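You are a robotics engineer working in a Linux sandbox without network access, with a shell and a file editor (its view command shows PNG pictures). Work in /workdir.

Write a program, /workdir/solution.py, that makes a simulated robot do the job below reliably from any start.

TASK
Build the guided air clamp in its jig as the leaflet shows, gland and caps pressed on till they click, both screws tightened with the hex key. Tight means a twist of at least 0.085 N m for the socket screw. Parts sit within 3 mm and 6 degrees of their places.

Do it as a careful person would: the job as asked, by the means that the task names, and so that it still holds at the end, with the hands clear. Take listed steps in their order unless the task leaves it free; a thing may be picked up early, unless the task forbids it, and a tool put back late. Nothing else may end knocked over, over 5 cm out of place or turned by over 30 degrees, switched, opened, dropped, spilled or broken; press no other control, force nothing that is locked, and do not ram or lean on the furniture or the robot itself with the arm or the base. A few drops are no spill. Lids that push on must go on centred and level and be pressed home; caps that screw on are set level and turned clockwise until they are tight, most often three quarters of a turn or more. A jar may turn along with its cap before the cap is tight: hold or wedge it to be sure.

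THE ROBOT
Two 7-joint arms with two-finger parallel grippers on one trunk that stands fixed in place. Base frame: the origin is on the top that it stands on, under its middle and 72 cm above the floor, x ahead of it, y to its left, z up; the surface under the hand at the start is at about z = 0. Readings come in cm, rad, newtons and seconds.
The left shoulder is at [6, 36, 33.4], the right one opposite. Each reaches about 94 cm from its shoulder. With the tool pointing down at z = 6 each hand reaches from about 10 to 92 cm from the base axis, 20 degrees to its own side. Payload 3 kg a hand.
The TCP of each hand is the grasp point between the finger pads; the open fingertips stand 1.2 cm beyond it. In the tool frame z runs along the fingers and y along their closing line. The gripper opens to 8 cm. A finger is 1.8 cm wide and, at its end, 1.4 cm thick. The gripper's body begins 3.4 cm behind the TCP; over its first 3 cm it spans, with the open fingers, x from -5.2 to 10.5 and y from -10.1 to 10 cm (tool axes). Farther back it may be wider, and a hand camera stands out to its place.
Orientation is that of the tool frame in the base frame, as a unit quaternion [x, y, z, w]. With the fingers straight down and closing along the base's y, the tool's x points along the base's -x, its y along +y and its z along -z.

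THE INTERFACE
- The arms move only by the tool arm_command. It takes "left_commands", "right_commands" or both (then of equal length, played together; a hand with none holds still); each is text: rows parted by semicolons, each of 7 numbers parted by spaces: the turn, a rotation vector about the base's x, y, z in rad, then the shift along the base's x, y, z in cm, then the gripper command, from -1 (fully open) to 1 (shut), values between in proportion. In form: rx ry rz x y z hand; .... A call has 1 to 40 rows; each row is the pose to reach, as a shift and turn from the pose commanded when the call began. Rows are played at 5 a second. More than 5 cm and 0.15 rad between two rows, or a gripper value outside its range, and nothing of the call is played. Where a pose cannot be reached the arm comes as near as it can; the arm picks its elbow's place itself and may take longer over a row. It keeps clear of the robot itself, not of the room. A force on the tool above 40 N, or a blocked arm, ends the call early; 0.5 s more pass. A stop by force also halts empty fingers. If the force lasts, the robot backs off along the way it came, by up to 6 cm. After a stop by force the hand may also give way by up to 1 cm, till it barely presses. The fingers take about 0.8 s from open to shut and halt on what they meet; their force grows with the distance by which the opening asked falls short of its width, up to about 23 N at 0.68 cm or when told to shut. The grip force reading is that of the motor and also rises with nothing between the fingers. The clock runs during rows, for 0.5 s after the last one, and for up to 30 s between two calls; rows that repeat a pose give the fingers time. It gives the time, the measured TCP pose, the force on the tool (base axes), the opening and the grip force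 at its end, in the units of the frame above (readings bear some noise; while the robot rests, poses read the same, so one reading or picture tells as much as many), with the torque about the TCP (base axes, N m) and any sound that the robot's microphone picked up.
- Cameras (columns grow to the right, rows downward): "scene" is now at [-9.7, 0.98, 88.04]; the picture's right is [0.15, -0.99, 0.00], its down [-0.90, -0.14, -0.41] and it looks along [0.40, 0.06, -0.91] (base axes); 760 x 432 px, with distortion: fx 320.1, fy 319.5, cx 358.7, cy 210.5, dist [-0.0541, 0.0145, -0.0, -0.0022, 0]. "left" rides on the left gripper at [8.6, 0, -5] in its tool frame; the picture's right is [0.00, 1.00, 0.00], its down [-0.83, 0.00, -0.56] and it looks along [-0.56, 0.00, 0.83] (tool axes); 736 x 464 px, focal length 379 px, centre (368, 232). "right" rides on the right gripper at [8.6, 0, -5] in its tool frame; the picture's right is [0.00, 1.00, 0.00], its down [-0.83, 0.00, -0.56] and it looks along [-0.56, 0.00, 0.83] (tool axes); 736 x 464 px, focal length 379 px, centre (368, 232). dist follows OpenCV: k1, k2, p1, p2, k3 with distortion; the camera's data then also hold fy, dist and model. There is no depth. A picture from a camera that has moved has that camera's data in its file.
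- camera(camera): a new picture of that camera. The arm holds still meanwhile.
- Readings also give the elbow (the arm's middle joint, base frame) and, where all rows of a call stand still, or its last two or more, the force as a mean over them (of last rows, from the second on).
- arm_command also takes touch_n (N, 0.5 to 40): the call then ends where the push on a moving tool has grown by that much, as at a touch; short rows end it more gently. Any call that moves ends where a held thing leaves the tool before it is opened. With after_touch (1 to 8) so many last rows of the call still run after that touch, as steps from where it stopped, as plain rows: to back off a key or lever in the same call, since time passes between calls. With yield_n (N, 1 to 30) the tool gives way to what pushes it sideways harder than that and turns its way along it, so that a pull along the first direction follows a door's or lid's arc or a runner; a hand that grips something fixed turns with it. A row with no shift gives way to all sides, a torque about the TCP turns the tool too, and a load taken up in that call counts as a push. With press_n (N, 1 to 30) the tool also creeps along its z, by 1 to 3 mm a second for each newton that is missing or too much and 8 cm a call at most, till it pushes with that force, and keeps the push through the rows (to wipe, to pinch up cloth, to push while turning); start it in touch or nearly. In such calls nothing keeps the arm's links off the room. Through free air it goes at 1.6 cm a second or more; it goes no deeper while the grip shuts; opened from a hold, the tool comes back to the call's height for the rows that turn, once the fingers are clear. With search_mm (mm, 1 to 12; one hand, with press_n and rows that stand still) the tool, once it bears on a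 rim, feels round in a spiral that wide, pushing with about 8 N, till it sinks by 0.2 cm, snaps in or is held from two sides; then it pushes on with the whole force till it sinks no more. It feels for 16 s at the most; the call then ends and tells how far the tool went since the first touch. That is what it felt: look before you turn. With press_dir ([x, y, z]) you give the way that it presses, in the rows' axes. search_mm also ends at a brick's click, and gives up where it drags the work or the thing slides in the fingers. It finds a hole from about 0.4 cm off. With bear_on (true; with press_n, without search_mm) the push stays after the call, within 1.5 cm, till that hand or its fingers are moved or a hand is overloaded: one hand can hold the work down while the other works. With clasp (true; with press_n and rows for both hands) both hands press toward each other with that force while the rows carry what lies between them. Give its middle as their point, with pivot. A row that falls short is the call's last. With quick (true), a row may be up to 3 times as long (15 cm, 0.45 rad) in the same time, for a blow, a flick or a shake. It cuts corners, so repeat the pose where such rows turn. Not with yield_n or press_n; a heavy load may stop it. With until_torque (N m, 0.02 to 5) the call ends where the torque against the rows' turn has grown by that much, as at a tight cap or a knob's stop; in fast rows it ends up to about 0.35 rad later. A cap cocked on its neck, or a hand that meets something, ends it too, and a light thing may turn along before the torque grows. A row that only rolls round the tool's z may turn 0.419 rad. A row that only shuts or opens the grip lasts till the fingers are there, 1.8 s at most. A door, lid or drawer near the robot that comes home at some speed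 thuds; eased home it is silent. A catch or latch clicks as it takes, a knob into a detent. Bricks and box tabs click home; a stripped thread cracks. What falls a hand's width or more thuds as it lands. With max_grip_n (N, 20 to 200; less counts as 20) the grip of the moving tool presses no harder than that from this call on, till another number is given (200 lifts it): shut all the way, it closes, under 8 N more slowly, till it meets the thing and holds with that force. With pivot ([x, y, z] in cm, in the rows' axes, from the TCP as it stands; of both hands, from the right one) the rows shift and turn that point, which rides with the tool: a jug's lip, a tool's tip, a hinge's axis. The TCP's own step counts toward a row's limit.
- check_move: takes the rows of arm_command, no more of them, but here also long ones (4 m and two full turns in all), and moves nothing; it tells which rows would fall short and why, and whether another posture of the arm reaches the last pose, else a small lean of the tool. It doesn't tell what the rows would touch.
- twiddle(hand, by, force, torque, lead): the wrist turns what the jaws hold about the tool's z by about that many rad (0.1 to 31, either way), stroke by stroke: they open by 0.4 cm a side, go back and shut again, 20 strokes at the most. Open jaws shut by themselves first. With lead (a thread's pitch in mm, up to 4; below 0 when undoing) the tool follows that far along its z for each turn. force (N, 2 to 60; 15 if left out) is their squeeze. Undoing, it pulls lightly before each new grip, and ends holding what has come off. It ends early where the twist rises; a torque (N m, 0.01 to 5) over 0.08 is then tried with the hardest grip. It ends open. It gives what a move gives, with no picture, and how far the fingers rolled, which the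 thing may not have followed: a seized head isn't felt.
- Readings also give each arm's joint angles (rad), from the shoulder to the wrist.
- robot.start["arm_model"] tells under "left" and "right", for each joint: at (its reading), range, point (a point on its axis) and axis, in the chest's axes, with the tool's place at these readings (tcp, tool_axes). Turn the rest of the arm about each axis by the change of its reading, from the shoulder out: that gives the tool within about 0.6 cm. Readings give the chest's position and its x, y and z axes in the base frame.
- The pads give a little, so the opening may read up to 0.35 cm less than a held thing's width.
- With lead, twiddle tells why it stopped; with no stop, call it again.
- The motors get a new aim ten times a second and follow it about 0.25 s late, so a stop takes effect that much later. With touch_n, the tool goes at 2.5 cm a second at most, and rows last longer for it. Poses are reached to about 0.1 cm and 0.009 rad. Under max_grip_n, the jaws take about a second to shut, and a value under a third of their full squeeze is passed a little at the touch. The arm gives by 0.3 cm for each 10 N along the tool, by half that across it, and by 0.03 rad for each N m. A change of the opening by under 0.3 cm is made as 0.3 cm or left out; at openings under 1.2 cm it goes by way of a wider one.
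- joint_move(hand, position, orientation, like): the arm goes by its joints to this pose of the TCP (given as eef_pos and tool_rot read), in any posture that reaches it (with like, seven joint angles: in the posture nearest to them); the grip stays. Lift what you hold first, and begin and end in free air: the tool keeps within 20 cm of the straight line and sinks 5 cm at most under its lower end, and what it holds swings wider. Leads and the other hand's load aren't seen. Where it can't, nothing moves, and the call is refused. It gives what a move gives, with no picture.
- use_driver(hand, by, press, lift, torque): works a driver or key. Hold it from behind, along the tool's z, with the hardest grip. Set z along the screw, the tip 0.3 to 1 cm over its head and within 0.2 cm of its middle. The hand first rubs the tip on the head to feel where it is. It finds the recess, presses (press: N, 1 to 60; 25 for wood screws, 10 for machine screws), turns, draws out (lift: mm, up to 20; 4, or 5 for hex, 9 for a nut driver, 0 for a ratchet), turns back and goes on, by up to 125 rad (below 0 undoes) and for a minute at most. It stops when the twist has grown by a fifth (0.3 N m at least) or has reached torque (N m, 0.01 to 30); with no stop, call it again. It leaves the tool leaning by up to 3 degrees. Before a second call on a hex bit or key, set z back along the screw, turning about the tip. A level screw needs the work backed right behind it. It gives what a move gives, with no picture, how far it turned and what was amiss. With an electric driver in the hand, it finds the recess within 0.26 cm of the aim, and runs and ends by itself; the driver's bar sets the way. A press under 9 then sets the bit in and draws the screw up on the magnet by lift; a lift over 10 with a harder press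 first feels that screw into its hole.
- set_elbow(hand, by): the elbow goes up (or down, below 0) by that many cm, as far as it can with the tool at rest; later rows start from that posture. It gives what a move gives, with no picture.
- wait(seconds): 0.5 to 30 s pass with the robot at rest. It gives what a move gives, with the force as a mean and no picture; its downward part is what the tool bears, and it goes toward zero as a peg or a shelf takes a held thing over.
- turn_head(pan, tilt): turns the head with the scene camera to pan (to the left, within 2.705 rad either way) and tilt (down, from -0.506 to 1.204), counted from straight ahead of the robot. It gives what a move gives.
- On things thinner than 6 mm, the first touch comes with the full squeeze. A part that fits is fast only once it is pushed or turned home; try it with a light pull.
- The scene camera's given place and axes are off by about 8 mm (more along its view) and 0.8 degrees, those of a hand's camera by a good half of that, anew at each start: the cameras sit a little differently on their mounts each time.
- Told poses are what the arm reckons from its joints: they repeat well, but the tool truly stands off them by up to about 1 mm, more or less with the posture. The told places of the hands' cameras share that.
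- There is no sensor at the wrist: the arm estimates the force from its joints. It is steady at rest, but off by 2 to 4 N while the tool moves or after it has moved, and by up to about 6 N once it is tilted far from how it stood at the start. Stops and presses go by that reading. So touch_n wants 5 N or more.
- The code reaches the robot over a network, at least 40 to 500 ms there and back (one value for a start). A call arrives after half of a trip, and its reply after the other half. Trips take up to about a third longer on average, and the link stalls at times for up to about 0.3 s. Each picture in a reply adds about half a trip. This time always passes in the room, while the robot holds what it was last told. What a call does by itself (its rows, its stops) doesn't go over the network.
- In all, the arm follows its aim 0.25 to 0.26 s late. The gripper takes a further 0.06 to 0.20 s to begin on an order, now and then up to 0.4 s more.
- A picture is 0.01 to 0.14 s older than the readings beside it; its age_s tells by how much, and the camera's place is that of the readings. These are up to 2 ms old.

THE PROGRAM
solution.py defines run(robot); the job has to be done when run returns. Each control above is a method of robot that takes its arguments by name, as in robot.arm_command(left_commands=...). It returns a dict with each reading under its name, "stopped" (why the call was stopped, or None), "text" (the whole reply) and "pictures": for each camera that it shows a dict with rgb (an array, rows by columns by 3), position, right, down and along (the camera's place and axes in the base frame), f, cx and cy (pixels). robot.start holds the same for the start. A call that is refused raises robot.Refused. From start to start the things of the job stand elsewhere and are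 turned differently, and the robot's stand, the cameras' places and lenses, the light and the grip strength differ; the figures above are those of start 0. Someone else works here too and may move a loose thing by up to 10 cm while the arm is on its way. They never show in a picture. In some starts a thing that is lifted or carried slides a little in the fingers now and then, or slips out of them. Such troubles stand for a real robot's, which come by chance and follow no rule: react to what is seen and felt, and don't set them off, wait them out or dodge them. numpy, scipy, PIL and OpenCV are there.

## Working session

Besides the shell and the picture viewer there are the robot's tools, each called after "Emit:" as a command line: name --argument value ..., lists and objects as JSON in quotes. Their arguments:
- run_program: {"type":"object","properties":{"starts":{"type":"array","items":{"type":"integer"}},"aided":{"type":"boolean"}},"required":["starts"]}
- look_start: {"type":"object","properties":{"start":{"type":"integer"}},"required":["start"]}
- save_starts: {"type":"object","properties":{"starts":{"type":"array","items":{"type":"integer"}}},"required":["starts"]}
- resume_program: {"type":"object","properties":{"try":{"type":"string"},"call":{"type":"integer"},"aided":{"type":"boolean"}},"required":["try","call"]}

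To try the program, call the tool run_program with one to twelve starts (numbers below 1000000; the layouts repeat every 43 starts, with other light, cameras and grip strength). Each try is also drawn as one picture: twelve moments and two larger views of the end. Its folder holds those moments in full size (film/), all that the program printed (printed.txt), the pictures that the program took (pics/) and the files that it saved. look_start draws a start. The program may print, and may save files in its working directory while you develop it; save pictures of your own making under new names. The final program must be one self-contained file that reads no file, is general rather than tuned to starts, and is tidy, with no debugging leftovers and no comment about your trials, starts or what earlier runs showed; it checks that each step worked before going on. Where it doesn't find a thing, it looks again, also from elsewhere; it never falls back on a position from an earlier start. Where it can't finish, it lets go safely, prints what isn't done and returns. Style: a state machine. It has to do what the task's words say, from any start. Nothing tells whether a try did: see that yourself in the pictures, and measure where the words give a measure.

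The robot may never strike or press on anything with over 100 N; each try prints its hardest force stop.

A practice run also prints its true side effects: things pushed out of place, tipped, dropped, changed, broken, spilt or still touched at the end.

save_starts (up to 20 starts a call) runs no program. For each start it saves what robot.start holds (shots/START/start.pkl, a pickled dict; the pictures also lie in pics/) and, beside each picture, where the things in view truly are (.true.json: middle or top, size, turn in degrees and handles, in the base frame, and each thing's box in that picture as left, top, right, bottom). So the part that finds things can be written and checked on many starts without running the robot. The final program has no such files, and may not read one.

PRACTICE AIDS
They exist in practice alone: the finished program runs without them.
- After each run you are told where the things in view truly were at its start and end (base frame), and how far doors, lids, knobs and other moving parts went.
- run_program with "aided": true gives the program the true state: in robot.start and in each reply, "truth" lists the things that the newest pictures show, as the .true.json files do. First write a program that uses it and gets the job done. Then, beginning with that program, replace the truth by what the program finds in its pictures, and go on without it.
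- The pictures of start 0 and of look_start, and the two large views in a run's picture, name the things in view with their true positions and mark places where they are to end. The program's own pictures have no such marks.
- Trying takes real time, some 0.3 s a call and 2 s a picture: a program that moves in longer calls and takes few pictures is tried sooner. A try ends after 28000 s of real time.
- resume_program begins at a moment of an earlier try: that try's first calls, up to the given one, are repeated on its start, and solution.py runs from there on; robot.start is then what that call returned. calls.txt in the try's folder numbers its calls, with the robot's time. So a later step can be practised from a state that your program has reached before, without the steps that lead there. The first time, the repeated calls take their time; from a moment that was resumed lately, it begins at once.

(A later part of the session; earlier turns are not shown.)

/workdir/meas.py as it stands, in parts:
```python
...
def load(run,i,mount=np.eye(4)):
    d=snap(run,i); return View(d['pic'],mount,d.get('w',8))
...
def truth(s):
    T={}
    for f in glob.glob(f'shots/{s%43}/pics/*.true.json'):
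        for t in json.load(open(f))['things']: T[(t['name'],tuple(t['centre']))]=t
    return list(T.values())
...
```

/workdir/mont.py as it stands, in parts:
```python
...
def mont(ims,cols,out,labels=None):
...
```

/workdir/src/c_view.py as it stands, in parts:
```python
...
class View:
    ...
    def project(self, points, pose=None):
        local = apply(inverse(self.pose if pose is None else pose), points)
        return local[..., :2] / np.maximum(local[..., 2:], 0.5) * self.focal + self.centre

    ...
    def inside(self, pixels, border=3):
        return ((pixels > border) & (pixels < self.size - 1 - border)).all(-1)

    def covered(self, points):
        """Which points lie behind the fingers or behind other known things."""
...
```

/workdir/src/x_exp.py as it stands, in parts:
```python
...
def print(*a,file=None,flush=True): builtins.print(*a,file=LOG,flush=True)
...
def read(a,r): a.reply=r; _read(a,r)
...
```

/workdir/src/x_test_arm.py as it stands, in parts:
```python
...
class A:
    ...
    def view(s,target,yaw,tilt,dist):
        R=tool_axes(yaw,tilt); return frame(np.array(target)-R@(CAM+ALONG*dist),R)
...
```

```bash
cd /workdir && cat e4.py e6.py e7.py | cut -c1-260; cat mock.py plantest.py top.py km.py mk.py | cut -c1-220; cat e2.py | head -80 | cut -c1-220
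```

```text
def straddle(x,a,th,spin,g):
    for trial,sg in enumerate((1,-1,1,-1,1,-1)):
        for k in range(8):
            if a.opening>7.995: break
            a.grip(7); a.grip(8)
        x.locate(a,th,(16,12,8,6,4,3,2,1.5),.6)
        P=th.pose@spin
        def rolled(ang,slide,up=0):
            piv=np.array([sg*4,0,0.08])
            R=turn([0,sg*ang,0])
            return P@frame(piv-R@piv+(sg*slide,0,up),R)@g.tool
        a.move(rolled(.055,.25,.9))
        a.play([rolled(.055,.25,.6),rolled(.055,.25,.33),rolled(.055,.25,.33)]+[rolled(.055,.25-.1*k,.33) for k in range(1,5)]
               +[rolled(.055*(1-k/8),-.15-.006*k,.33) for k in range(1,9)]+[rolled(0,-.2,.2),rolled(0,-.2,.1),rolled(0,-.2,0),rolled(0,-.2,0)],touch_n=25)
        h=a.pose[2,3]-rolled(0,0)[2,3]
        print('trial',trial,'force',a.force,'height',h)
        if h<.2: th.pose=P@frame((-.2*sg,0,0)); x.locate(a,th); return
        x.locate(a,th)
        a.move(rolled(0,0,2.5))
def run(robot):
    x=X(robot,STATE)
    x.things=[t for t in x.things if t.kind!='plate']
    th,pk,pl=x.plan('seal',(0,-2,2.1),lambda g:g.width>7); a=pk.arm; g=pk.grip
    for o in x.arms:
        if o is not a: x.park(o)
    spin=inverse(th.pose)@pk.part
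    a.width=8; a.grip(8)
    x.travel(a,hover_over(pk.tool,g),pk.above)
    a.move(raised(pk.tool,2.0))
    VERBOSE[0]=1
    straddle(x,a,th,spin,g); tool=th.pose@g.tool
    a.grip(0)
    x.inhand=inverse(a.pose)@th.pose; x.inhand[1,3]=0; x.held=th; x.drop=2
    a.move(hover_over(tool,g))
    x.travel(a,hover_over(pl.tool,g),pl.above)
    out=-x.B[:3,1]
    a.move(shifted(raised(pl.part,2.5),out*4)@inverse(x.inhand))
    C=x.site(a,th); tool=C@pl.part@inverse(x.inhand)
    a.move(raised(tool,2.5)); a.move(raised(tool,1.2)); a.feel(raised(tool,-.3),6,.08)
    print('height',a.pose[2,3]-tool[2,3])
    a.grip(8)
    a.feel(shifted(a.aim,out*2.6),15,.15)
    a.move(shifted(raised(a.aim,2),out*1.4))
    th.pose=x.B@upright(0,-2,2.1); th.fitted=True; x.held=None
    x.site(a); x.locate(a,th); print(six(inverse(C@x.B)@th.pose,np.eye(4)))
    a.move(hover_over(pl.tool,g)); x.save('seal')
    VERBOSE[0]=0
    th,pk,pl=x.plan('block',(0,-2,2.8)); a=pk.arm; g=pk.grip
    x.pick(th,pk)
    x.travel(a,hover_over(pl.tool,g),pl.above)
    a.move(shifted(raised(pl.part,2.5),out*4)@inverse(x.inhand))
    C=x.site(a,th); tool=C@pl.part@inverse(x.inhand)
    a.move(raised(tool,2.5)); a.move(raised(tool,.7)); a.feel(raised(tool,-.4),6,.08)
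    print('height',a.pose[2,3]-tool[2,3])
    x.leave(th,pl,x.B@upright(0,-2,2.8)); x.site(a); x.save('block')
def run(robot):
    x=X(robot,STATE)
    x.things=[t for t in x.things if t.kind!='plate' and (t.kind!='screw' or t.pose[1,3]<0)]
    if not any(t.kind=='key' for t in x.things): x.things.append(Thing('key',upright(44,-17,.4,-np.pi/2)))
    th,pk,pl=x.plan('screw',(3,-2,3.3)); a=pk.arm; g=pk.grip
    x.pick(th,pk)
    x.travel(a,hover_over(pl.tool,g),pl.above)
    a.move(raised(pl.part,2.5)@inverse(x.inhand))
    C=x.site(a,th); part=C@pl.part; part=part@upright(0,0,0,yaw_of(inverse(part)@a.aim@x.inhand)); tool=part@inverse(x.inhand)
    VERBOSE[0]=1
    a.move(raised(tool,1.6)); a.feel(tool,6,.08)
    print('height',a.pose[2,3]-tool[2,3])
    x.leave(th,pl,C@x.B@upright(3,-2,2.1))
    a.move(raised(pl.tool,2)); v=a.look(); x.screens(v,[th],th.pose[:3,3]); P=th.pose
    sc=lambda p:[(v,th.shape,shifted(P,p),v.pose)]
    p,sh,n=align(sc,[.04,.04,.4],(16,12,8,6,4,3,2)); print('screw',p,sh,n); keep(v,sc(p),'screw'); th.pose=shifted(P,p)
    a.move(hover_over(pl.tool,g))
    x.save('screw')
    head=apply(th.pose,UP*3.8)
    key,pk,pl=x.plan('key',(3,-2,6.4)); a=pk.arm; g=pk.grip
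    x.pick(key,pk)
    x.inspect(a,key)
    x.travel(a,hover_over(pl.tool,g),pl.above)
    part=frame(head+UP*.6,pl.part[:3,:3])
    a.move(raised(part,1)@inverse(x.inhand))
    C=x.site(a,key)
    a.move(part@inverse(x.inhand))
    x.save('key')
    for k in range(7):
        r=robot.use_driver(hand=a.side,by=120,press=10,lift=5,torque=.11); a.read(r); a.aim=a.pose
        print({k:v for k,v in r.items() if k not in KEYS and k not in('pictures','truth','text')},r['clock'],r['stopped'],a.force,r[a.side+'_ft_torque'],a.joints[6])
        x.inspect(a,key)
        now=a.pose@x.inhand; print('   key',six(inverse(x.B)@now,np.eye(4)),inverse(x.B)[:3,:3]@now[:3,2])
        if r['turned']<3: break
        tip=now[:3,3].copy(); tip[:2]=head[:2]; tip[2]+=1.0
        a.move(raised(a.aim,1.0)); a.move(upright(*tip,yaw_of(now))@inverse(x.inhand))
def run(robot):
    x=X(robot,STATE)
    x.things=[t for t in x.things if t.kind!='plate' and (t.kind!='screw' or t.pose[1,3]<0)]
    if not any(t.kind=='key' for t in x.things): x.things.append(Thing('key',upright(44,-17,.4,-np.pi/2)))
    th,pk,pl=x.plan('screw',(3,-2,3.3)); a=pk.arm; g=pk.grip
    x.pick(th,pk)
    x.travel(a,hover_over(pl.tool,g),pl.above)
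    a.move(raised(pl.part,2.5)@inverse(x.inhand))
    C=x.site(a,th); part=C@pl.part; part=part@upright(0,0,0,yaw_of(inverse(part)@a.aim@x.inhand)); tool=part@inverse(x.inhand)
    VERBOSE[0]=1
    a.move(raised(tool,1.6)); a.feel(tool,6,.08)
    print('height',a.pose[2,3]-tool[2,3])
    x.leave(th,pl,C@x.B@upright(3,-2,2.1))
    a.move(raised(pl.tool,2)); v=a.look(); x.screens(v,[th],th.pose[:3,3]); P=th.pose
    sc=lambda p:[(v,th.shape,shifted(P,p),v.pose)]
    p,sh,n=align(sc,[.04,.04,.4],(16,12,8,6,4,3,2)); print('screw',p,sh,n); keep(v,sc(p),'screw'); th.pose=shifted(P,p)
    a.move(hover_over(pl.tool,g))
    x.save('screw')
    head=apply(th.pose,UP*3.8)
    key,pk,pl=x.plan('key',(3,-2,6.4)); a=pk.arm; g=pk.grip
    x.pick(key,pk)
    x.inspect(a,key)
    x.travel(a,hover_over(pl.tool,g),pl.above)
    part=frame(head+UP*.6,pl.part[:3,:3])
    a.move(raised(part,1)@inverse(x.inhand))
    C=x.site(a,key)
    a.move(part@inverse(x.inhand))
    x.save('key')
    VERBOSE[0]=0
    print('range',a.chain.low[6],a.chain.high[6],a.joints[6],a.chain.mirror)
    y0=yaw_of(part)
    def at(yaw,h): return upright(*(head+UP*h),yaw)@inverse(x.inhand)
    q=a.chain.solve([at(y0-.1,.6)],a.joints,8)[0][0]; rate=np.sign(q[6]-a.joints[6])
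    back=(a.joints[6]-a.chain.low[6] if rate>0 else a.chain.high[6]-a.joints[6])-.2
    top=y0+back; print('rate',rate,'back',back)
    def roll(u,v,h,step=.4,**o):
        n=int(np.ceil(abs(v-u)/step)); return a.play([at(y,h) for y in np.linspace(u,v,n+1)[1:]]+([] if o else [at(v,h)]),**o)
    def tip(): return (a.pose@x.inhand)[:3,3]-head
    def rep(t): print(t,'clock',a.reply['clock'],'tip',tip(),'yaw',round(wrap(yaw_of(a.pose@x.inhand)-top),2),'J7',a.joints[6],'f',a.force,'T',a.reply[a.side+'_ft_torque'],a.opening,(a.stopped or '')[:90],a.reply.get('heard'))
    span=5*np.pi/3
    try: roll(y0,top,.6)
    except robot.Refused as e:
        print(e); roll(y0,top,.6,.145)
    x.inspect(a,key); rep('top')
    def out():
        now=top-(top-yaw_of(a.pose@x.inhand))%(2*np.pi)
        h=tip()[2]; a.aim=at(now,h)
        a.play([at(now+.12,h),at(now+.12,h),at(now+.1,h+.2),at(now+.12,h+.5),at(now+.12,h+.8),at(now+.12,h+.8)],touch_n=8); rep('   out')
        a.aim=at(now+.12,h+.8); roll(now+.12,top,h+.8)
    h=0
    for k in range(13):
        a.feel(at(top,-1.4),5,.2)
        fast=h>-.8
        h=tip()[2]; a.aim=a.pose
        roll(top,top-span,h,.4 if fast else .14,press_n=6,until_torque=.4)
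        rep('turned'); h=tip()[2]
        if a.stopped: break
        out()
    for k in range(8):
        y=top-(top+.1-yaw_of(a.pose@x.inhand))%(2*np.pi)+.1; h=tip()[2]; a.aim=a.pose
        roll(y,y-.1,h,.03,press_n=6); rep('more')
        if k in(0,7): x.inspect(a,key)
    out()
    x.site(a,key)
import sys,pickle,os,numpy as np,runpy
from scipy.spatial.transform import Rotation as Ro
class Mock:
    class Refused(Exception): pass
    def __init__(s,n,G):
        s.G=G; s.start=pickle.load(open(f'/workdir/shots/{n}/start.pkl','rb')); s.r=dict(s.start); s.r.setdefault('stopped',None); s.r['pictures']={}
    def pose(s,h): return s.G['frame'](s.r[h+'_eef_pos'],Ro.from_quat(s.r[h+'_tool_rot']).as_matrix())
    def put(s,h,P,like=None):
        c=s.G['Chain'](s.start['arm_model'][h],s.G['frame'](s.start['chest position']))
        s.r[h+'_joint angles']=list(like if like is not None else c.solve([P],np.array(s.r[h+'_joint angles']),15)[0][0])
        s.r[h+'_eef_pos']=list(P[:3,3]); s.r[h+'_tool_rot']=list(Ro.from_matrix(P[:3,:3]).as_quat()); return dict(s.r)
    def arm_command(s,left_commands=None,right_commands=None,**o):
        for h,t in (('left',left_commands),('right',right_commands)):
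            if t is None: continue
            R=np.array([[float(v) for v in r.split()] for r in t.split(';')]); assert len(R)<=40 and np.abs(R[:,6]).max()<=1
            d=np.diff(np.vstack([np.zeros(7),R]),axis=0); assert np.linalg.norm(d[:,3:6],axis=1).max()<=5 and 1,d
            P=s.pose(h); s.r['clock']+=.2*len(R)+.7; s.r[h+'_gripper_width']=4*(1-R[-1,6])
            s.put(h,s.G['frame'](P[:3,3]+R[-1,3:6],s.G['turn'](R[-1,:3])@P[:3,:3]))
        return dict(s.r)
    def joint_move(s,hand,position,orientation,like=None):
        s.r['clock']+=3; return s.put(hand,s.G['frame'](position,Ro.from_quat(orientation).as_matrix()),like)
    def camera(s,camera):
        C=s.pose(camera)@s.G['CAMERA']; p=dict(s.start['pictures'][camera]); p['rgb']=np.full_like(p['rgb'],100)
        p.update(position=C[:3,3],right=C[:3,0],down=C[:3,1],along=C[:3,2]); return {'pictures':{camera:p}}
    def __getattr__(s,k): return lambda **o: dict(s.r)
os.makedirs('/tmp/mock',exist_ok=True); os.chdir('/tmp/mock'); os.system('rm -f /tmp/mock/*')
G=runpy.run_path('/workdir/solution.py'); m=Mock(int(sys.argv[1]),G); G['run'](m); print('clock',m.r['clock'])
exec(open('meas.py').read())
cal=pickle.load(open('cal10.pkl','rb'))
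NAMES={'cylinder body':'body','piston':'piston','bumper ring':'ring','rod gland':'gland','guide bush':'bush','guide rod':'rod','push plate':'plate','lock cap':'cap','seal plate':'seal','port block':'block','socket screw'
class R: start=pickle.load(open('shots/0/start.pkl','rb'))
arms=[Arm(R,s) for s in SIDES]
SEATS=[('body',0,0,0),('piston',0,1.3,.8),('ring',0,1.3,6.1),('gland',0,1.3,5.1),('bush',3,1.3,4.4),('bush',-3,1.3,4.4),('rod',3,1.3,.8),('rod',-3,1.3,.8),('plate',0,1.3,9),('cap',0,1.3,10.2),('cap',3,1.3,10.2),('cap',-3
def truth2(s):
    T={(t['name'],tuple(t['centre'])):t for t in truth(s)}
    for f in glob.glob(f'runs/010_start{s}/snap*.pkl'):
        for t in pickle.load(open(f,'rb'))['truth']:
            if not any(k[0]==t['name'] and np.linalg.norm(np.subtract(k[1],t['centre']))<1 for k in T): T[(t['name'],tuple(t['centre']))]=t
    return list(T.values())
def world(s):
    J=jig_of(s); x,y=J[:2,3]
    T=[Thing(NAMES[t['name']],upright(*t['centre'][:2],t['foot_top_z'][0],np.radians(t['yaw']))) for t in truth2(s) if t['name'] in NAMES and abs(t['centre'][1])<80]
    T+=[Thing('jig',J),Thing('mast',np.eye(4)),Thing('arm base',upright(6,36)),Thing('arm base',upright(6,-36))]
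    T+=[Thing(k,upright(x+a,y+b,0,-np.pi/2)) for k,a,b in (('rod rack',10,22.5),('bush rack',11.2,8),('screw rack',10,-13),('key holder',10,-27))]
    return T,J@upright(0,-.3,.8)
def desc(st):
    t=st.tool; return f"yaw {np.degrees(np.arctan2(-t[0,1],t[1,1])):4.0f} c {st.cost:.2f}"
if __name__=='__main__':
  T,B=world(0)
  T+=[Thing('screw',upright(33.3,12.7)),Thing('screw',upright(36.6,8.2))]
  for kind,*p in SEATS:
    t0=time.time()
    th=next(t for t in T if t.kind==kind and not t.fitted); others=[t for t in T if t is not th]
    goal=B@upright(*p); G=grips_on(th)
    pk=stances(arms,th,th.pose,G,others); pl=stances(arms,th,goal,G,others)
    b=best_pair(pk,pl)
    print(kind,len(G),len(pk),len(pl),round(time.time()-t0,1),end=' ')
    if b: print(b[1].arm.side,round(b[0],2),'tilt',round(np.degrees(np.arcsin(b[1].tool[2,0]))),b[1].grip.tool[:3,3],desc(b[1]),'|',desc(b[2]))
    else: print()
    th.pose=goal if kind!='ring' else raised(goal,-4); th.fitted=True
import cv2,numpy as np
COL={'body':(200,200,200),'piston':(255,200,150),'ring':(0,128,255),'gland':(40,40,40),'bush':(60,140,200),'rod':(255,255,200),'plate':(0,0,230),'cap':(0,230,255),'seal':(0,170,0),'block':(90,40,40),'screw':(255,0,255),'
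def top(T,centre,half,px=300,extra=()):
    im=np.full((px,px,3),(90,120,150),np.uint8); k=px/2/half
    to=lambda p:np.round(np.c_[px/2-(p[:,1]-centre[1])*k,px/2-(p[:,0]-centre[0])*k]*16).astype(np.int32)
    items=[(w[:,2].max(),t.kind,w) for t in T for c in t.shape.corners for w in [c@t.pose[:3,:3].T+t.pose[:3,3]]]
    for z,kind,w in sorted(items,key=lambda i:i[0]):
        h=cv2.convexHull(to(w)); cv2.fillConvexPoly(im,h,COL.get(kind,(190,225,235)),cv2.LINE_AA,4); cv2.polylines(im,[h],True,(0,0,0),1,cv2.LINE_AA,4)
    for p in extra:
        for q in to(p): cv2.circle(im,tuple(q//16),1,(0,255,0),-1)
    return im
import sys,cv2,glob
from mont import mont
run=sys.argv[1]; ids=sys.argv[2].split(','); crop=eval(sys.argv[3]) if len(sys.argv)>3 else (0,0,736,464); sc=float(sys.argv[4]) if len(sys.argv)>4 else .45
ims=[];lab=[]
for i in ids:
    f=glob.glob(f'runs/{run}*/k{int(i):03d}*.jpg')[0]; im=cv2.imread(f)[2*crop[1]:2*crop[3],2*crop[0]:2*crop[2]]
    ims.append(cv2.resize(im,None,fx=sc,fy=sc,interpolation=cv2.INTER_AREA)); lab.append(f.split('/')[-1][:-4])
mont(ims,min(len(ims),max(1,int(1500//ims[0].shape[1]))),'v/a.png',lab)
import sys,pickle,base64
def build(main,state):
    src=''.join(open(f'src/{f}.py').read() for f in ('a_geom','b_shape','c_view','d_parts','e_kin','f_room','g_plan','h_arm','x_exp'))
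    src+='\nSTATE=pickle.loads(base64.b64decode(%r))\n'%base64.b64encode(open(state,'rb').read()).decode()
    open('solution.py','w').write(src+open(main).read()+'''
_run=run
def run(robot):
    try: _run(robot)
    except Exception:
        import traceback; print(traceback.format_exc())
''')
if __name__=='__main__': build(*sys.argv[1:])
def run(robot):
    Arm.play=_play; Arm.swing=_swing
    x=X(robot,STATE); rng=np.random.default_rng(2)
    for a in x.arms: a.move(frame(np.r_[a.pose[:2,3],38],a.pose[:3,:3]))
    L,R=x.arms; log=[]
    for a,o in ((R,L),(L,R)):
      x.park(o)
      for k in range(45):
        while True:
            b=rng.uniform(-1.6,.5); r=rng.uniform(13,30)
            p=frame((6+r*np.cos(b),36+r*np.sin(b),21),tool_axes(rng.uniform(-3.14,3.14),rng.uniform(-.3,.9)))
            low=raised(p,-19)
            q2,m2=a.chain.solve([low]); q,m=a.chain.solve([p],q2,20)
            if min(m[0],m2[0])>.1 and clearance(np.concatenate([link_balls(a.chain,q),carried(p[None],HAND)],1),x.things[16:20],3)[0]>0: break
        q=q[0]; q0=a.joints; cm=None
        if x.gap(a,[q0,q])<0: 
            h=frame((40,a.sign*0+25,36),tool_axes(0,0)); a.swing(h,a.chain.solve([h])[0][0])
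        try:
            a.swing(p,q); res='ok dq %.2f %s'%(np.abs(a.joints-q).max(),a.stopped or '')
            c=robot.check_move(**{a.side+'_commands':';'.join('0 0 0 0 0 %.1f -1'%z for z in (-5,-10,-15,-19))}); cm=c['text']
        except robot.Refused as e: res='REFUSED '+str(e)[:40]
        log.append((a.side,q0,q,p,res,cm))
    pickle.dump(log,open('log.pkl','wb'))
```

```bash
cd /workdir && ls runs/010_start3 runs/010_start3/pics | head -80; cat lib0.py | head -60; ls shots/0 shots/0/pics
```

```text
runs/010_start3:
calls.txt
film
film.png
pics
printed.txt
snap001.pkl
snap001.png
snap002.pkl
snap002.png
snap003.pkl
snap003.png
snap004.pkl
snap004.png
snap005.pkl
snap005.png
snap006.pkl
snap006.png
snap007.pkl
snap007.png
snap008.pkl
snap008.png
snap009.pkl
snap009.png
snap010.pkl
snap010.png
snap011.pkl
snap011.png
snap012.pkl
snap012.png
snap013.pkl
snap013.png
snap014.pkl
snap014.png
snap015.pkl
snap015.png
snap016.pkl
snap016.png
snap017.pkl
snap017.png
snap018.pkl
snap018.png
snap019.pkl
snap019.png
snap020.pkl
snap020.png
solution.py

runs/010_start3/pics:
000_left.json
000_left.png
000_right.json
000_right.png
000_scene.json
000_scene.png
006_left.json
006_left.png
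008_left.json
008_left.png
011_left.json
011_left.png
013_left.json
013_left.png
016_left.json
016_left.png
018_left.json
018_left.png
020_left.json
020_left.png
023_left.json
023_left.png
025_left.json
025_left.png
028_left.json
028_left.png
033_right.json
033_right.png
036_right.json
036_right.png
038_right.json
import numpy as np, cv2, pickle
from scipy.spatial.transform import Rotation as Rot
DOWN=np.array([[-1.,0,0],[0,1,0],[0,0,-1]])
def rz(a): return Rot.from_rotvec([0,0,a]).as_matrix()
def ry(a): return Rot.from_rotvec([0,a,0]).as_matrix()
def rx(a): return Rot.from_rotvec([a,0,0]).as_matrix()
CAM=np.array([8.6,0,-5]); ALONG=np.array([-0.5614,0,0.8275])
class B:
    def __init__(s,robot):
        s.r=robot; s.last=robot.start; s.g={'left':-1,'right':-1}; s.n=0
    def pose(s,h):
        return np.array(s.last[h+'_eef_pos'],float),Rot.from_quat(s.last[h+'_tool_rot']).as_matrix()
    def go(s,h,p,R=None,g=None,step=4.0,**kw):
        p0,R0=s.pose(h)
        if R is None: R=R0
        if g is not None: s.g[h]=g
        rv=Rot.from_matrix(R@R0.T).as_rotvec(); d=np.array(p,float)-p0
        n=max(1,int(np.ceil(max(np.linalg.norm(d)/step,np.linalg.norm(rv)/0.13))))
        rows=[np.r_[rv*(i+1)/n,d*(i+1)/n,s.g[h]] for i in range(n)]
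        txt=';'.join(' '.join('%.4f'%v for v in r) for r in rows)
        s.last=s.r.arm_command(**{h+'_commands':txt},**kw)
        if s.last['stopped']: print('stopped',s.last['stopped'])
        return s.last
    def look(s,h,target,R,dist):
        p=np.array(target)-R@(CAM+ALONG*dist)
        s.go(h,p,R)
        return s.snap(h)
    def snap(s,h,name=None):
        r=s.r.camera(camera=h); pic=r['pictures'][h]
        s.n+=1
        pickle.dump({'pic':pic,'read':{k:v for k,v in s.last.items() if k!='pictures'},'hand':h},open(f'snap{s.n:03d}.pkl','wb'))
        cv2.imwrite(f'snap{s.n:03d}.png',pic['rgb'][:,:,::-1])
        return pic
shots/0:
pics
start.pkl

shots/0/pics:
000_left.json
000_left.png
000_left.true.json
000_right.json
000_right.png
000_right.true.json
000_scene.json
000_scene.png
000_scene.true.json
```

```bash
cd /workdir && cat meas.py | cut -c1-250; cat mont.py; python -c "
import pickle
d=pickle.load(open('runs/010_start3/snap001.pkl','rb'))
print(d.keys(), d['tag'], d['truth'][:2])
print(pickle.load(open('cal10.pkl','rb')))
"; python -c "
import cv2
from mont import mont
mont([cv2.resize(cv2.imread(f'runs/010_start3/snap{i:03d}.png'),None,fx=.6,fy=.6,interpolation=cv2.INTER_AREA) for i in (1,2,3,4,11,12,13,14,5)],3,'v/a.png')"
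```

```text
import pickle,glob,json,time
import numpy as np
np.set_printoptions(precision=3,suppress=True,linewidth=170)
for f in ('a_geom','b_shape','c_view','d_parts','e_kin','f_room','g_plan','h_arm'): exec(open(f'src/{f}.py').read())
from mont import mont
def snap(run,i): return pickle.load(open(f'runs/{run}/snap{i:03d}.pkl','rb'))
def load(run,i,mount=np.eye(4)):
    d=snap(run,i); return View(d['pic'],mount,d.get('w',8))
def draw(item,zoom=3,pad=15):
    v,sh,pose,cam=item
    px,n,shown=trace(*item)
    lo=np.maximum(px.min(0)-pad,0).astype(int); hi=np.minimum(px.max(0)+pad,v.size).astype(int)
    if (hi<=lo).any(): return np.zeros((5,5,3),np.uint8)
    im=cv2.resize(np.ascontiguousarray(v.rgb[lo[1]:hi[1],lo[0]:hi[0],::-1]).astype(np.uint8),None,fx=zoom,fy=zoom,interpolation=cv2.INTER_CUBIC)
    for p in px[shown]: cv2.circle(im,tuple(np.round((p-lo+0.5)*zoom-0.5).astype(int)),1,(255,0,255),-1)
    return im
def cam_of(v,c): return v.told@frame(c[:3],turn(c[3:6]))
def truth(s):
    T={}
    for f in glob.glob(f'shots/{s%43}/pics/*.true.json'):
        for t in json.load(open(f))['things']: T[(t['name'],tuple(t['centre']))]=t
    return list(T.values())
def jig_of(s):
    rods=[t['centre'] for t in truth(s) if t['name']=='guide rod']
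    return upright(rods[0][0]-10,max(r[1] for r in rods)-25.5,0,-np.pi/2)
import cv2,numpy as np,sys
def mont(ims,cols,out,labels=None):
    h=max(i.shape[0] for i in ims); w=max(i.shape[1] for i in ims)
    rows=(len(ims)+cols-1)//cols
    M=np.zeros((rows*h,cols*w,3),np.uint8)
    for k,i in enumerate(ims):
        r,c=divmod(k,cols); M[r*h:r*h+i.shape[0],c*w:c*w+i.shape[1]]=i
        if labels: cv2.putText(M,str(labels[k]),(c*w+3,r*h+14),0,0.5,(0,255,255),1)
    cv2.imwrite(out,M)
dict_keys(['pic', 'tool', 'side', 'tag', 'truth', 'w']) survey [{'name': 'cylinder body', 'centre': [25.2, 27.3, 3.0], 'size': [8.8, 6.6, 6.0], 'yaw': 74.0, 'tilt': 0, 'foot_top_z': [0.0, 6.0]}, {'name': 'piston', 'centre': [22.5, 35.6, 5.2], 'size': [2.4, 2.4, 10.4], 'yaw': -83.0, 'tilt': 0, 'foot_top_z': [0.0, 10.4]}]
{(0, 'left'): array([-0.112278  , -0.11591026,  0.11387668,  0.00287201,  0.0028109 ,
       -0.00053322,  0.01617554,  0.0211933 , -0.04361932, -0.00068961]), (0, 'right'): array([-0.11078179, -0.21291278,  0.13220603,  0.0049111 , -0.00486528,
        0.0062808 ,  0.03642382,  0.04173715,  0.03090222,  0.00124248]), (3, 'left'): array([-0.16586768, -0.10491148, -0.50704232, -0.00284879,  0.00430697,
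       -0.00372244,  0.00303867, -0.02965548, -0.04315983, -0.0007916 ]), (3, 'right'): array([-0.26909894,  0.14044081,  0.07146471, -0.00163603, -0.00206632,
        0.00216156, -0.04603022, -0.06790476, -0.04783904,  0.00240323]), (8, 'left'): array([-0.17739076,  0.20645668,  0.16291993, -0.0069824 , -0.00167543,
        0.00677271, -0.03630126, -0.00255051, -0.05671591, -0.00149508]), (8, 'right'): array([ 0.28672869, -0.18203492, -0.32191983,  0.00090749,  0.00359355,
       -0.00431792, -0.01634892, -0.0118071 , -0.05585461, -0.00112836]), (9, 'left'): array([ 0.25505129,  0.33959628,  0.03627916, -0.00169201, -0.00227542,
        0.00227779, -0.0018864 , -0.07202867, -0.05678066, -0.00047554]), (9, 'right'): array([-0.26484859, -0.30227872, -0.91694409, -0.00749177,  0.00095529,
        0.00498912,  0.02715363, -0.05004874, -0.07503016,  0.00187958]), (13, 'left'): array([-9.05823118e-02,  3.01766563e-01,  6.18750543e-01,  4.09717175e-03,
       -9.67424767e-03, -7.84908390e-03,  1.74517682e-02, -6.47495181e-03,
       -5.61265142e-02,  4.94856106e-04]), (13, 'right'): array([-0.33393613, -0.03298668, -0.20657028, -0.01208214,  0.00313307,
        0.00149848, -0.05948518, -0.08507015, -0.0045181 , -0.00391445]), (16, 'left'): array([ 5.58611162e-01,  5.73319843e-02,  2.36044756e-01,  1.84997164e-03,
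       -2.96266691e-03, -2.74093090e-03,  4.80137420e-02,  7.33715085e-03,
        1.48743345e-02,  8.70663946e-06]), (16, 'right'): array([-0.39077636, -0.58451896, -0.00896482, -0.00531381,  0.00162498,
       -0.00371472, -0.00982112,  0.0260771 , -0.03053568,  0.00092908]), (17, 'left'): array([ 1.76337783e-01,  4.86816235e-01, -1.07575695e-01,  2.33346668e-04,
        4.83899583e-03, -9.70380634e-03, -5.67288013e-02,  2.82734839e-02,
       -7.91319111e-03, -4.58313609e-04]), (17, 'right'): array([-4.15806520e-02, -5.56035233e-02,  5.49295140e-01, -3.82016135e-04,
        3.52905263e-03,  6.25904518e-03, -7.16463318e-02,  1.77351690e-02,
       -1.19064375e-02,  6.23756583e-05]), (36, 'left'): array([ 3.09770533e-01, -4.50395637e-03, -9.45142833e-01, -5.41357947e-03,
       -1.47009878e-03,  3.49987538e-03,  3.72153911e-03,  3.23810383e-02,
       -2.85708444e-02, -3.33718123e-06]), (36, 'right'): array([-8.14503135e-02, -1.20621572e-01, -8.19958210e-01,  1.13282366e-03,
        5.16919563e-03,  1.01314146e-03, -2.15173415e-02,  1.07268281e-02,
        5.68249655e-03, -3.87166674e-04]), (41, 'left'): array([-0.13010952,  0.22649269,  0.07993082, -0.00862302,  0.00192748,
        0.00192079,  0.04783767,  0.03574929,  0.05684141, -0.00108592]), (41, 'right'): array([ 1.56770414e-01, -5.76681571e-03, -1.86524205e-01, -3.96479691e-04,
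        9.49968417e-03, -5.97707925e-03, -2.12720191e-02, -7.15162781e-02,
       -5.14169960e-02, -1.10290925e-05])}
```

View /workdir/v/a.png

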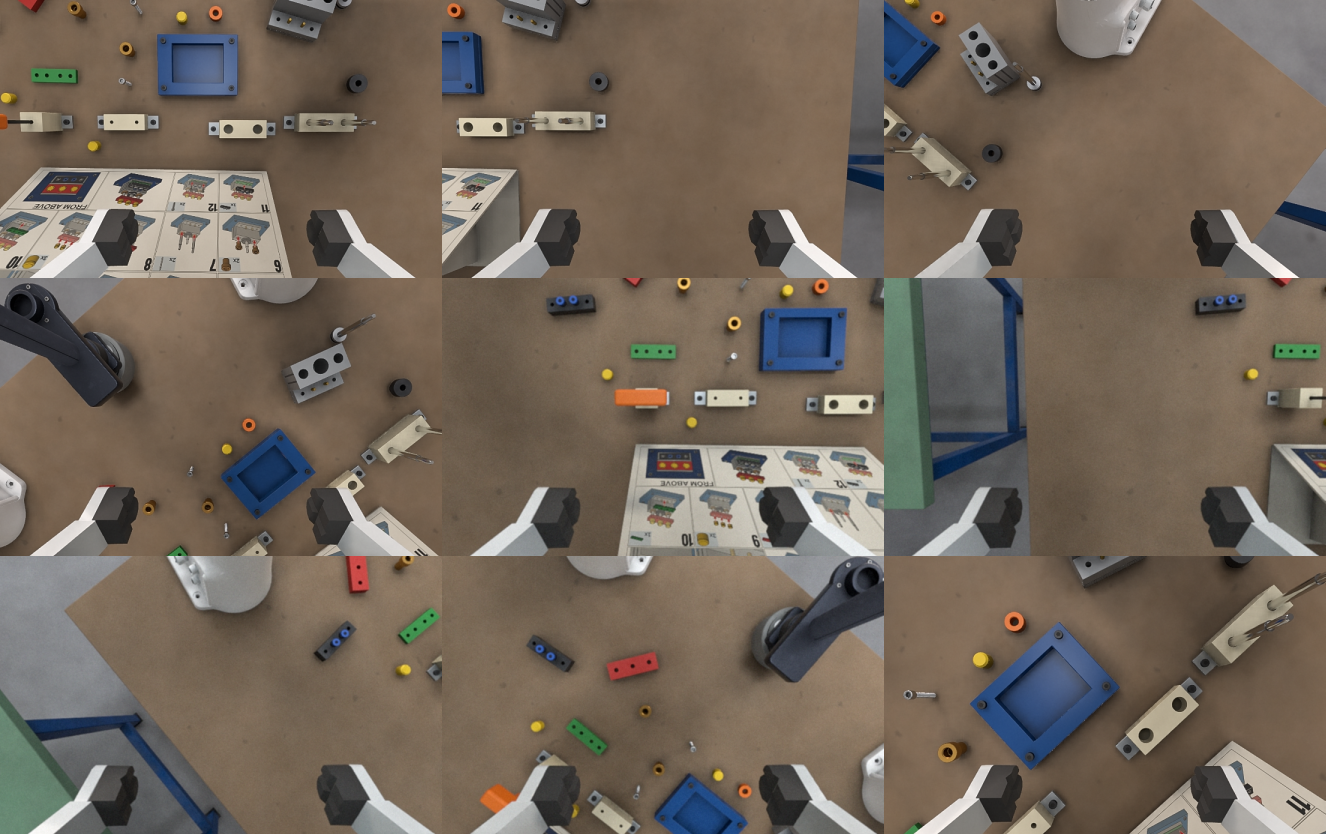

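```bash
cd /workdir && cat > src/i_find.py <<'EOF'


# ---------------------------------------------------------- finding things

UNSEEN, TABLE, GREY, CREAM, BLUE, GREEN, RED, ORANGE, BRONZE, YELLOW = range(10)
# Logarithms of red over green and of blue over green, counted from the table's.
HUES = [(TABLE, 0, 0), (TABLE, 0.04, -0.1), (GREY, -0.17, 0.21), (GREY, -0.09, 0.12), (CREAM, -0.12, 0.055), (CREAM, -0.09, 0.015),
        (BLUE, -0.55, 0.62), (GREEN, -0.7, -0.38), (RED, 0.75, 0.08), (ORANGE, 0.42, -0.4), (ORANGE, 0.54, -0.7),
        (BRONZE, 0.1, -0.42), (BRONZE, 0.25, -0.65), (YELLOW, 0.02, -1.0)]


def colours(view):
    """The colour class of each pixel."""
    logs = np.log(view.smooth + 6)
    values = np.dstack([logs[..., 0] - logs[..., 1], logs[..., 2] - logs[..., 1], logs.mean(2)])
    sample = values[::4, ::4].reshape(-1, 3)
    brown = (np.abs(sample[:, :2] - (0.19, -0.2)) < (0.12, 0.12)).all(1)
    values -= np.median(sample[brown], 0) if brown.sum() > 200 else (0.19, -0.2, np.median(sample[:, 2]))
    gaps = [(values[..., 0] - a) ** 2 + (values[..., 1] - b) ** 2 for _, a, b in HUES]
    labels = np.array([hue[0] for hue in HUES], np.uint8)[np.argmin(gaps, 0)]
    labels[(values[..., 2] < -0.75) & np.isin(labels, (TABLE, CREAM))] = GREY
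    return labels
EOF
cat > t.py <<'EOF'
exec(open('meas.py').read()); exec(open('src/i_find.py').read())
PAL=np.array([(0,0,0),(70,90,110),(255,255,255),(150,220,220),(255,60,0),(0,200,0),(0,0,255),(0,140,255),(200,0,200),(0,255,255)],np.uint8)
ims=[]
for s in (0,3,8,9,13,16,17,25):
  for name in ('piston','socket screw'):
    t=[t for t in truth(s) if t['name']==name]
    if not t: continue
    k=0
    for i in (1,11,4,14,2,12,3,13):
        v=load(f'010_start{s}',i); p=v.project(np.array(t[0]['centre']))
        if v.inside(p,45) and not v.covered(np.array([t[0]['centre']]))[0] and k<1+(name!='piston'):
            k+=1; x,y=p.astype(int); t0=time.time(); L=colours(v); dt=time.time()-t0
            c=np.vstack([v.rgb[y-40:y+40,x-40:x+40,::-1].astype(np.uint8),PAL[L[y-40:y+40,x-40:x+40]]])
            ims.append(cv2.resize(c,None,fx=2,fy=2,interpolation=cv2.INTER_NEAREST))
print(dt); mont(ims,8,'v/a.png')
EOF
python t.py
```

```text
0.024688243865966797
```

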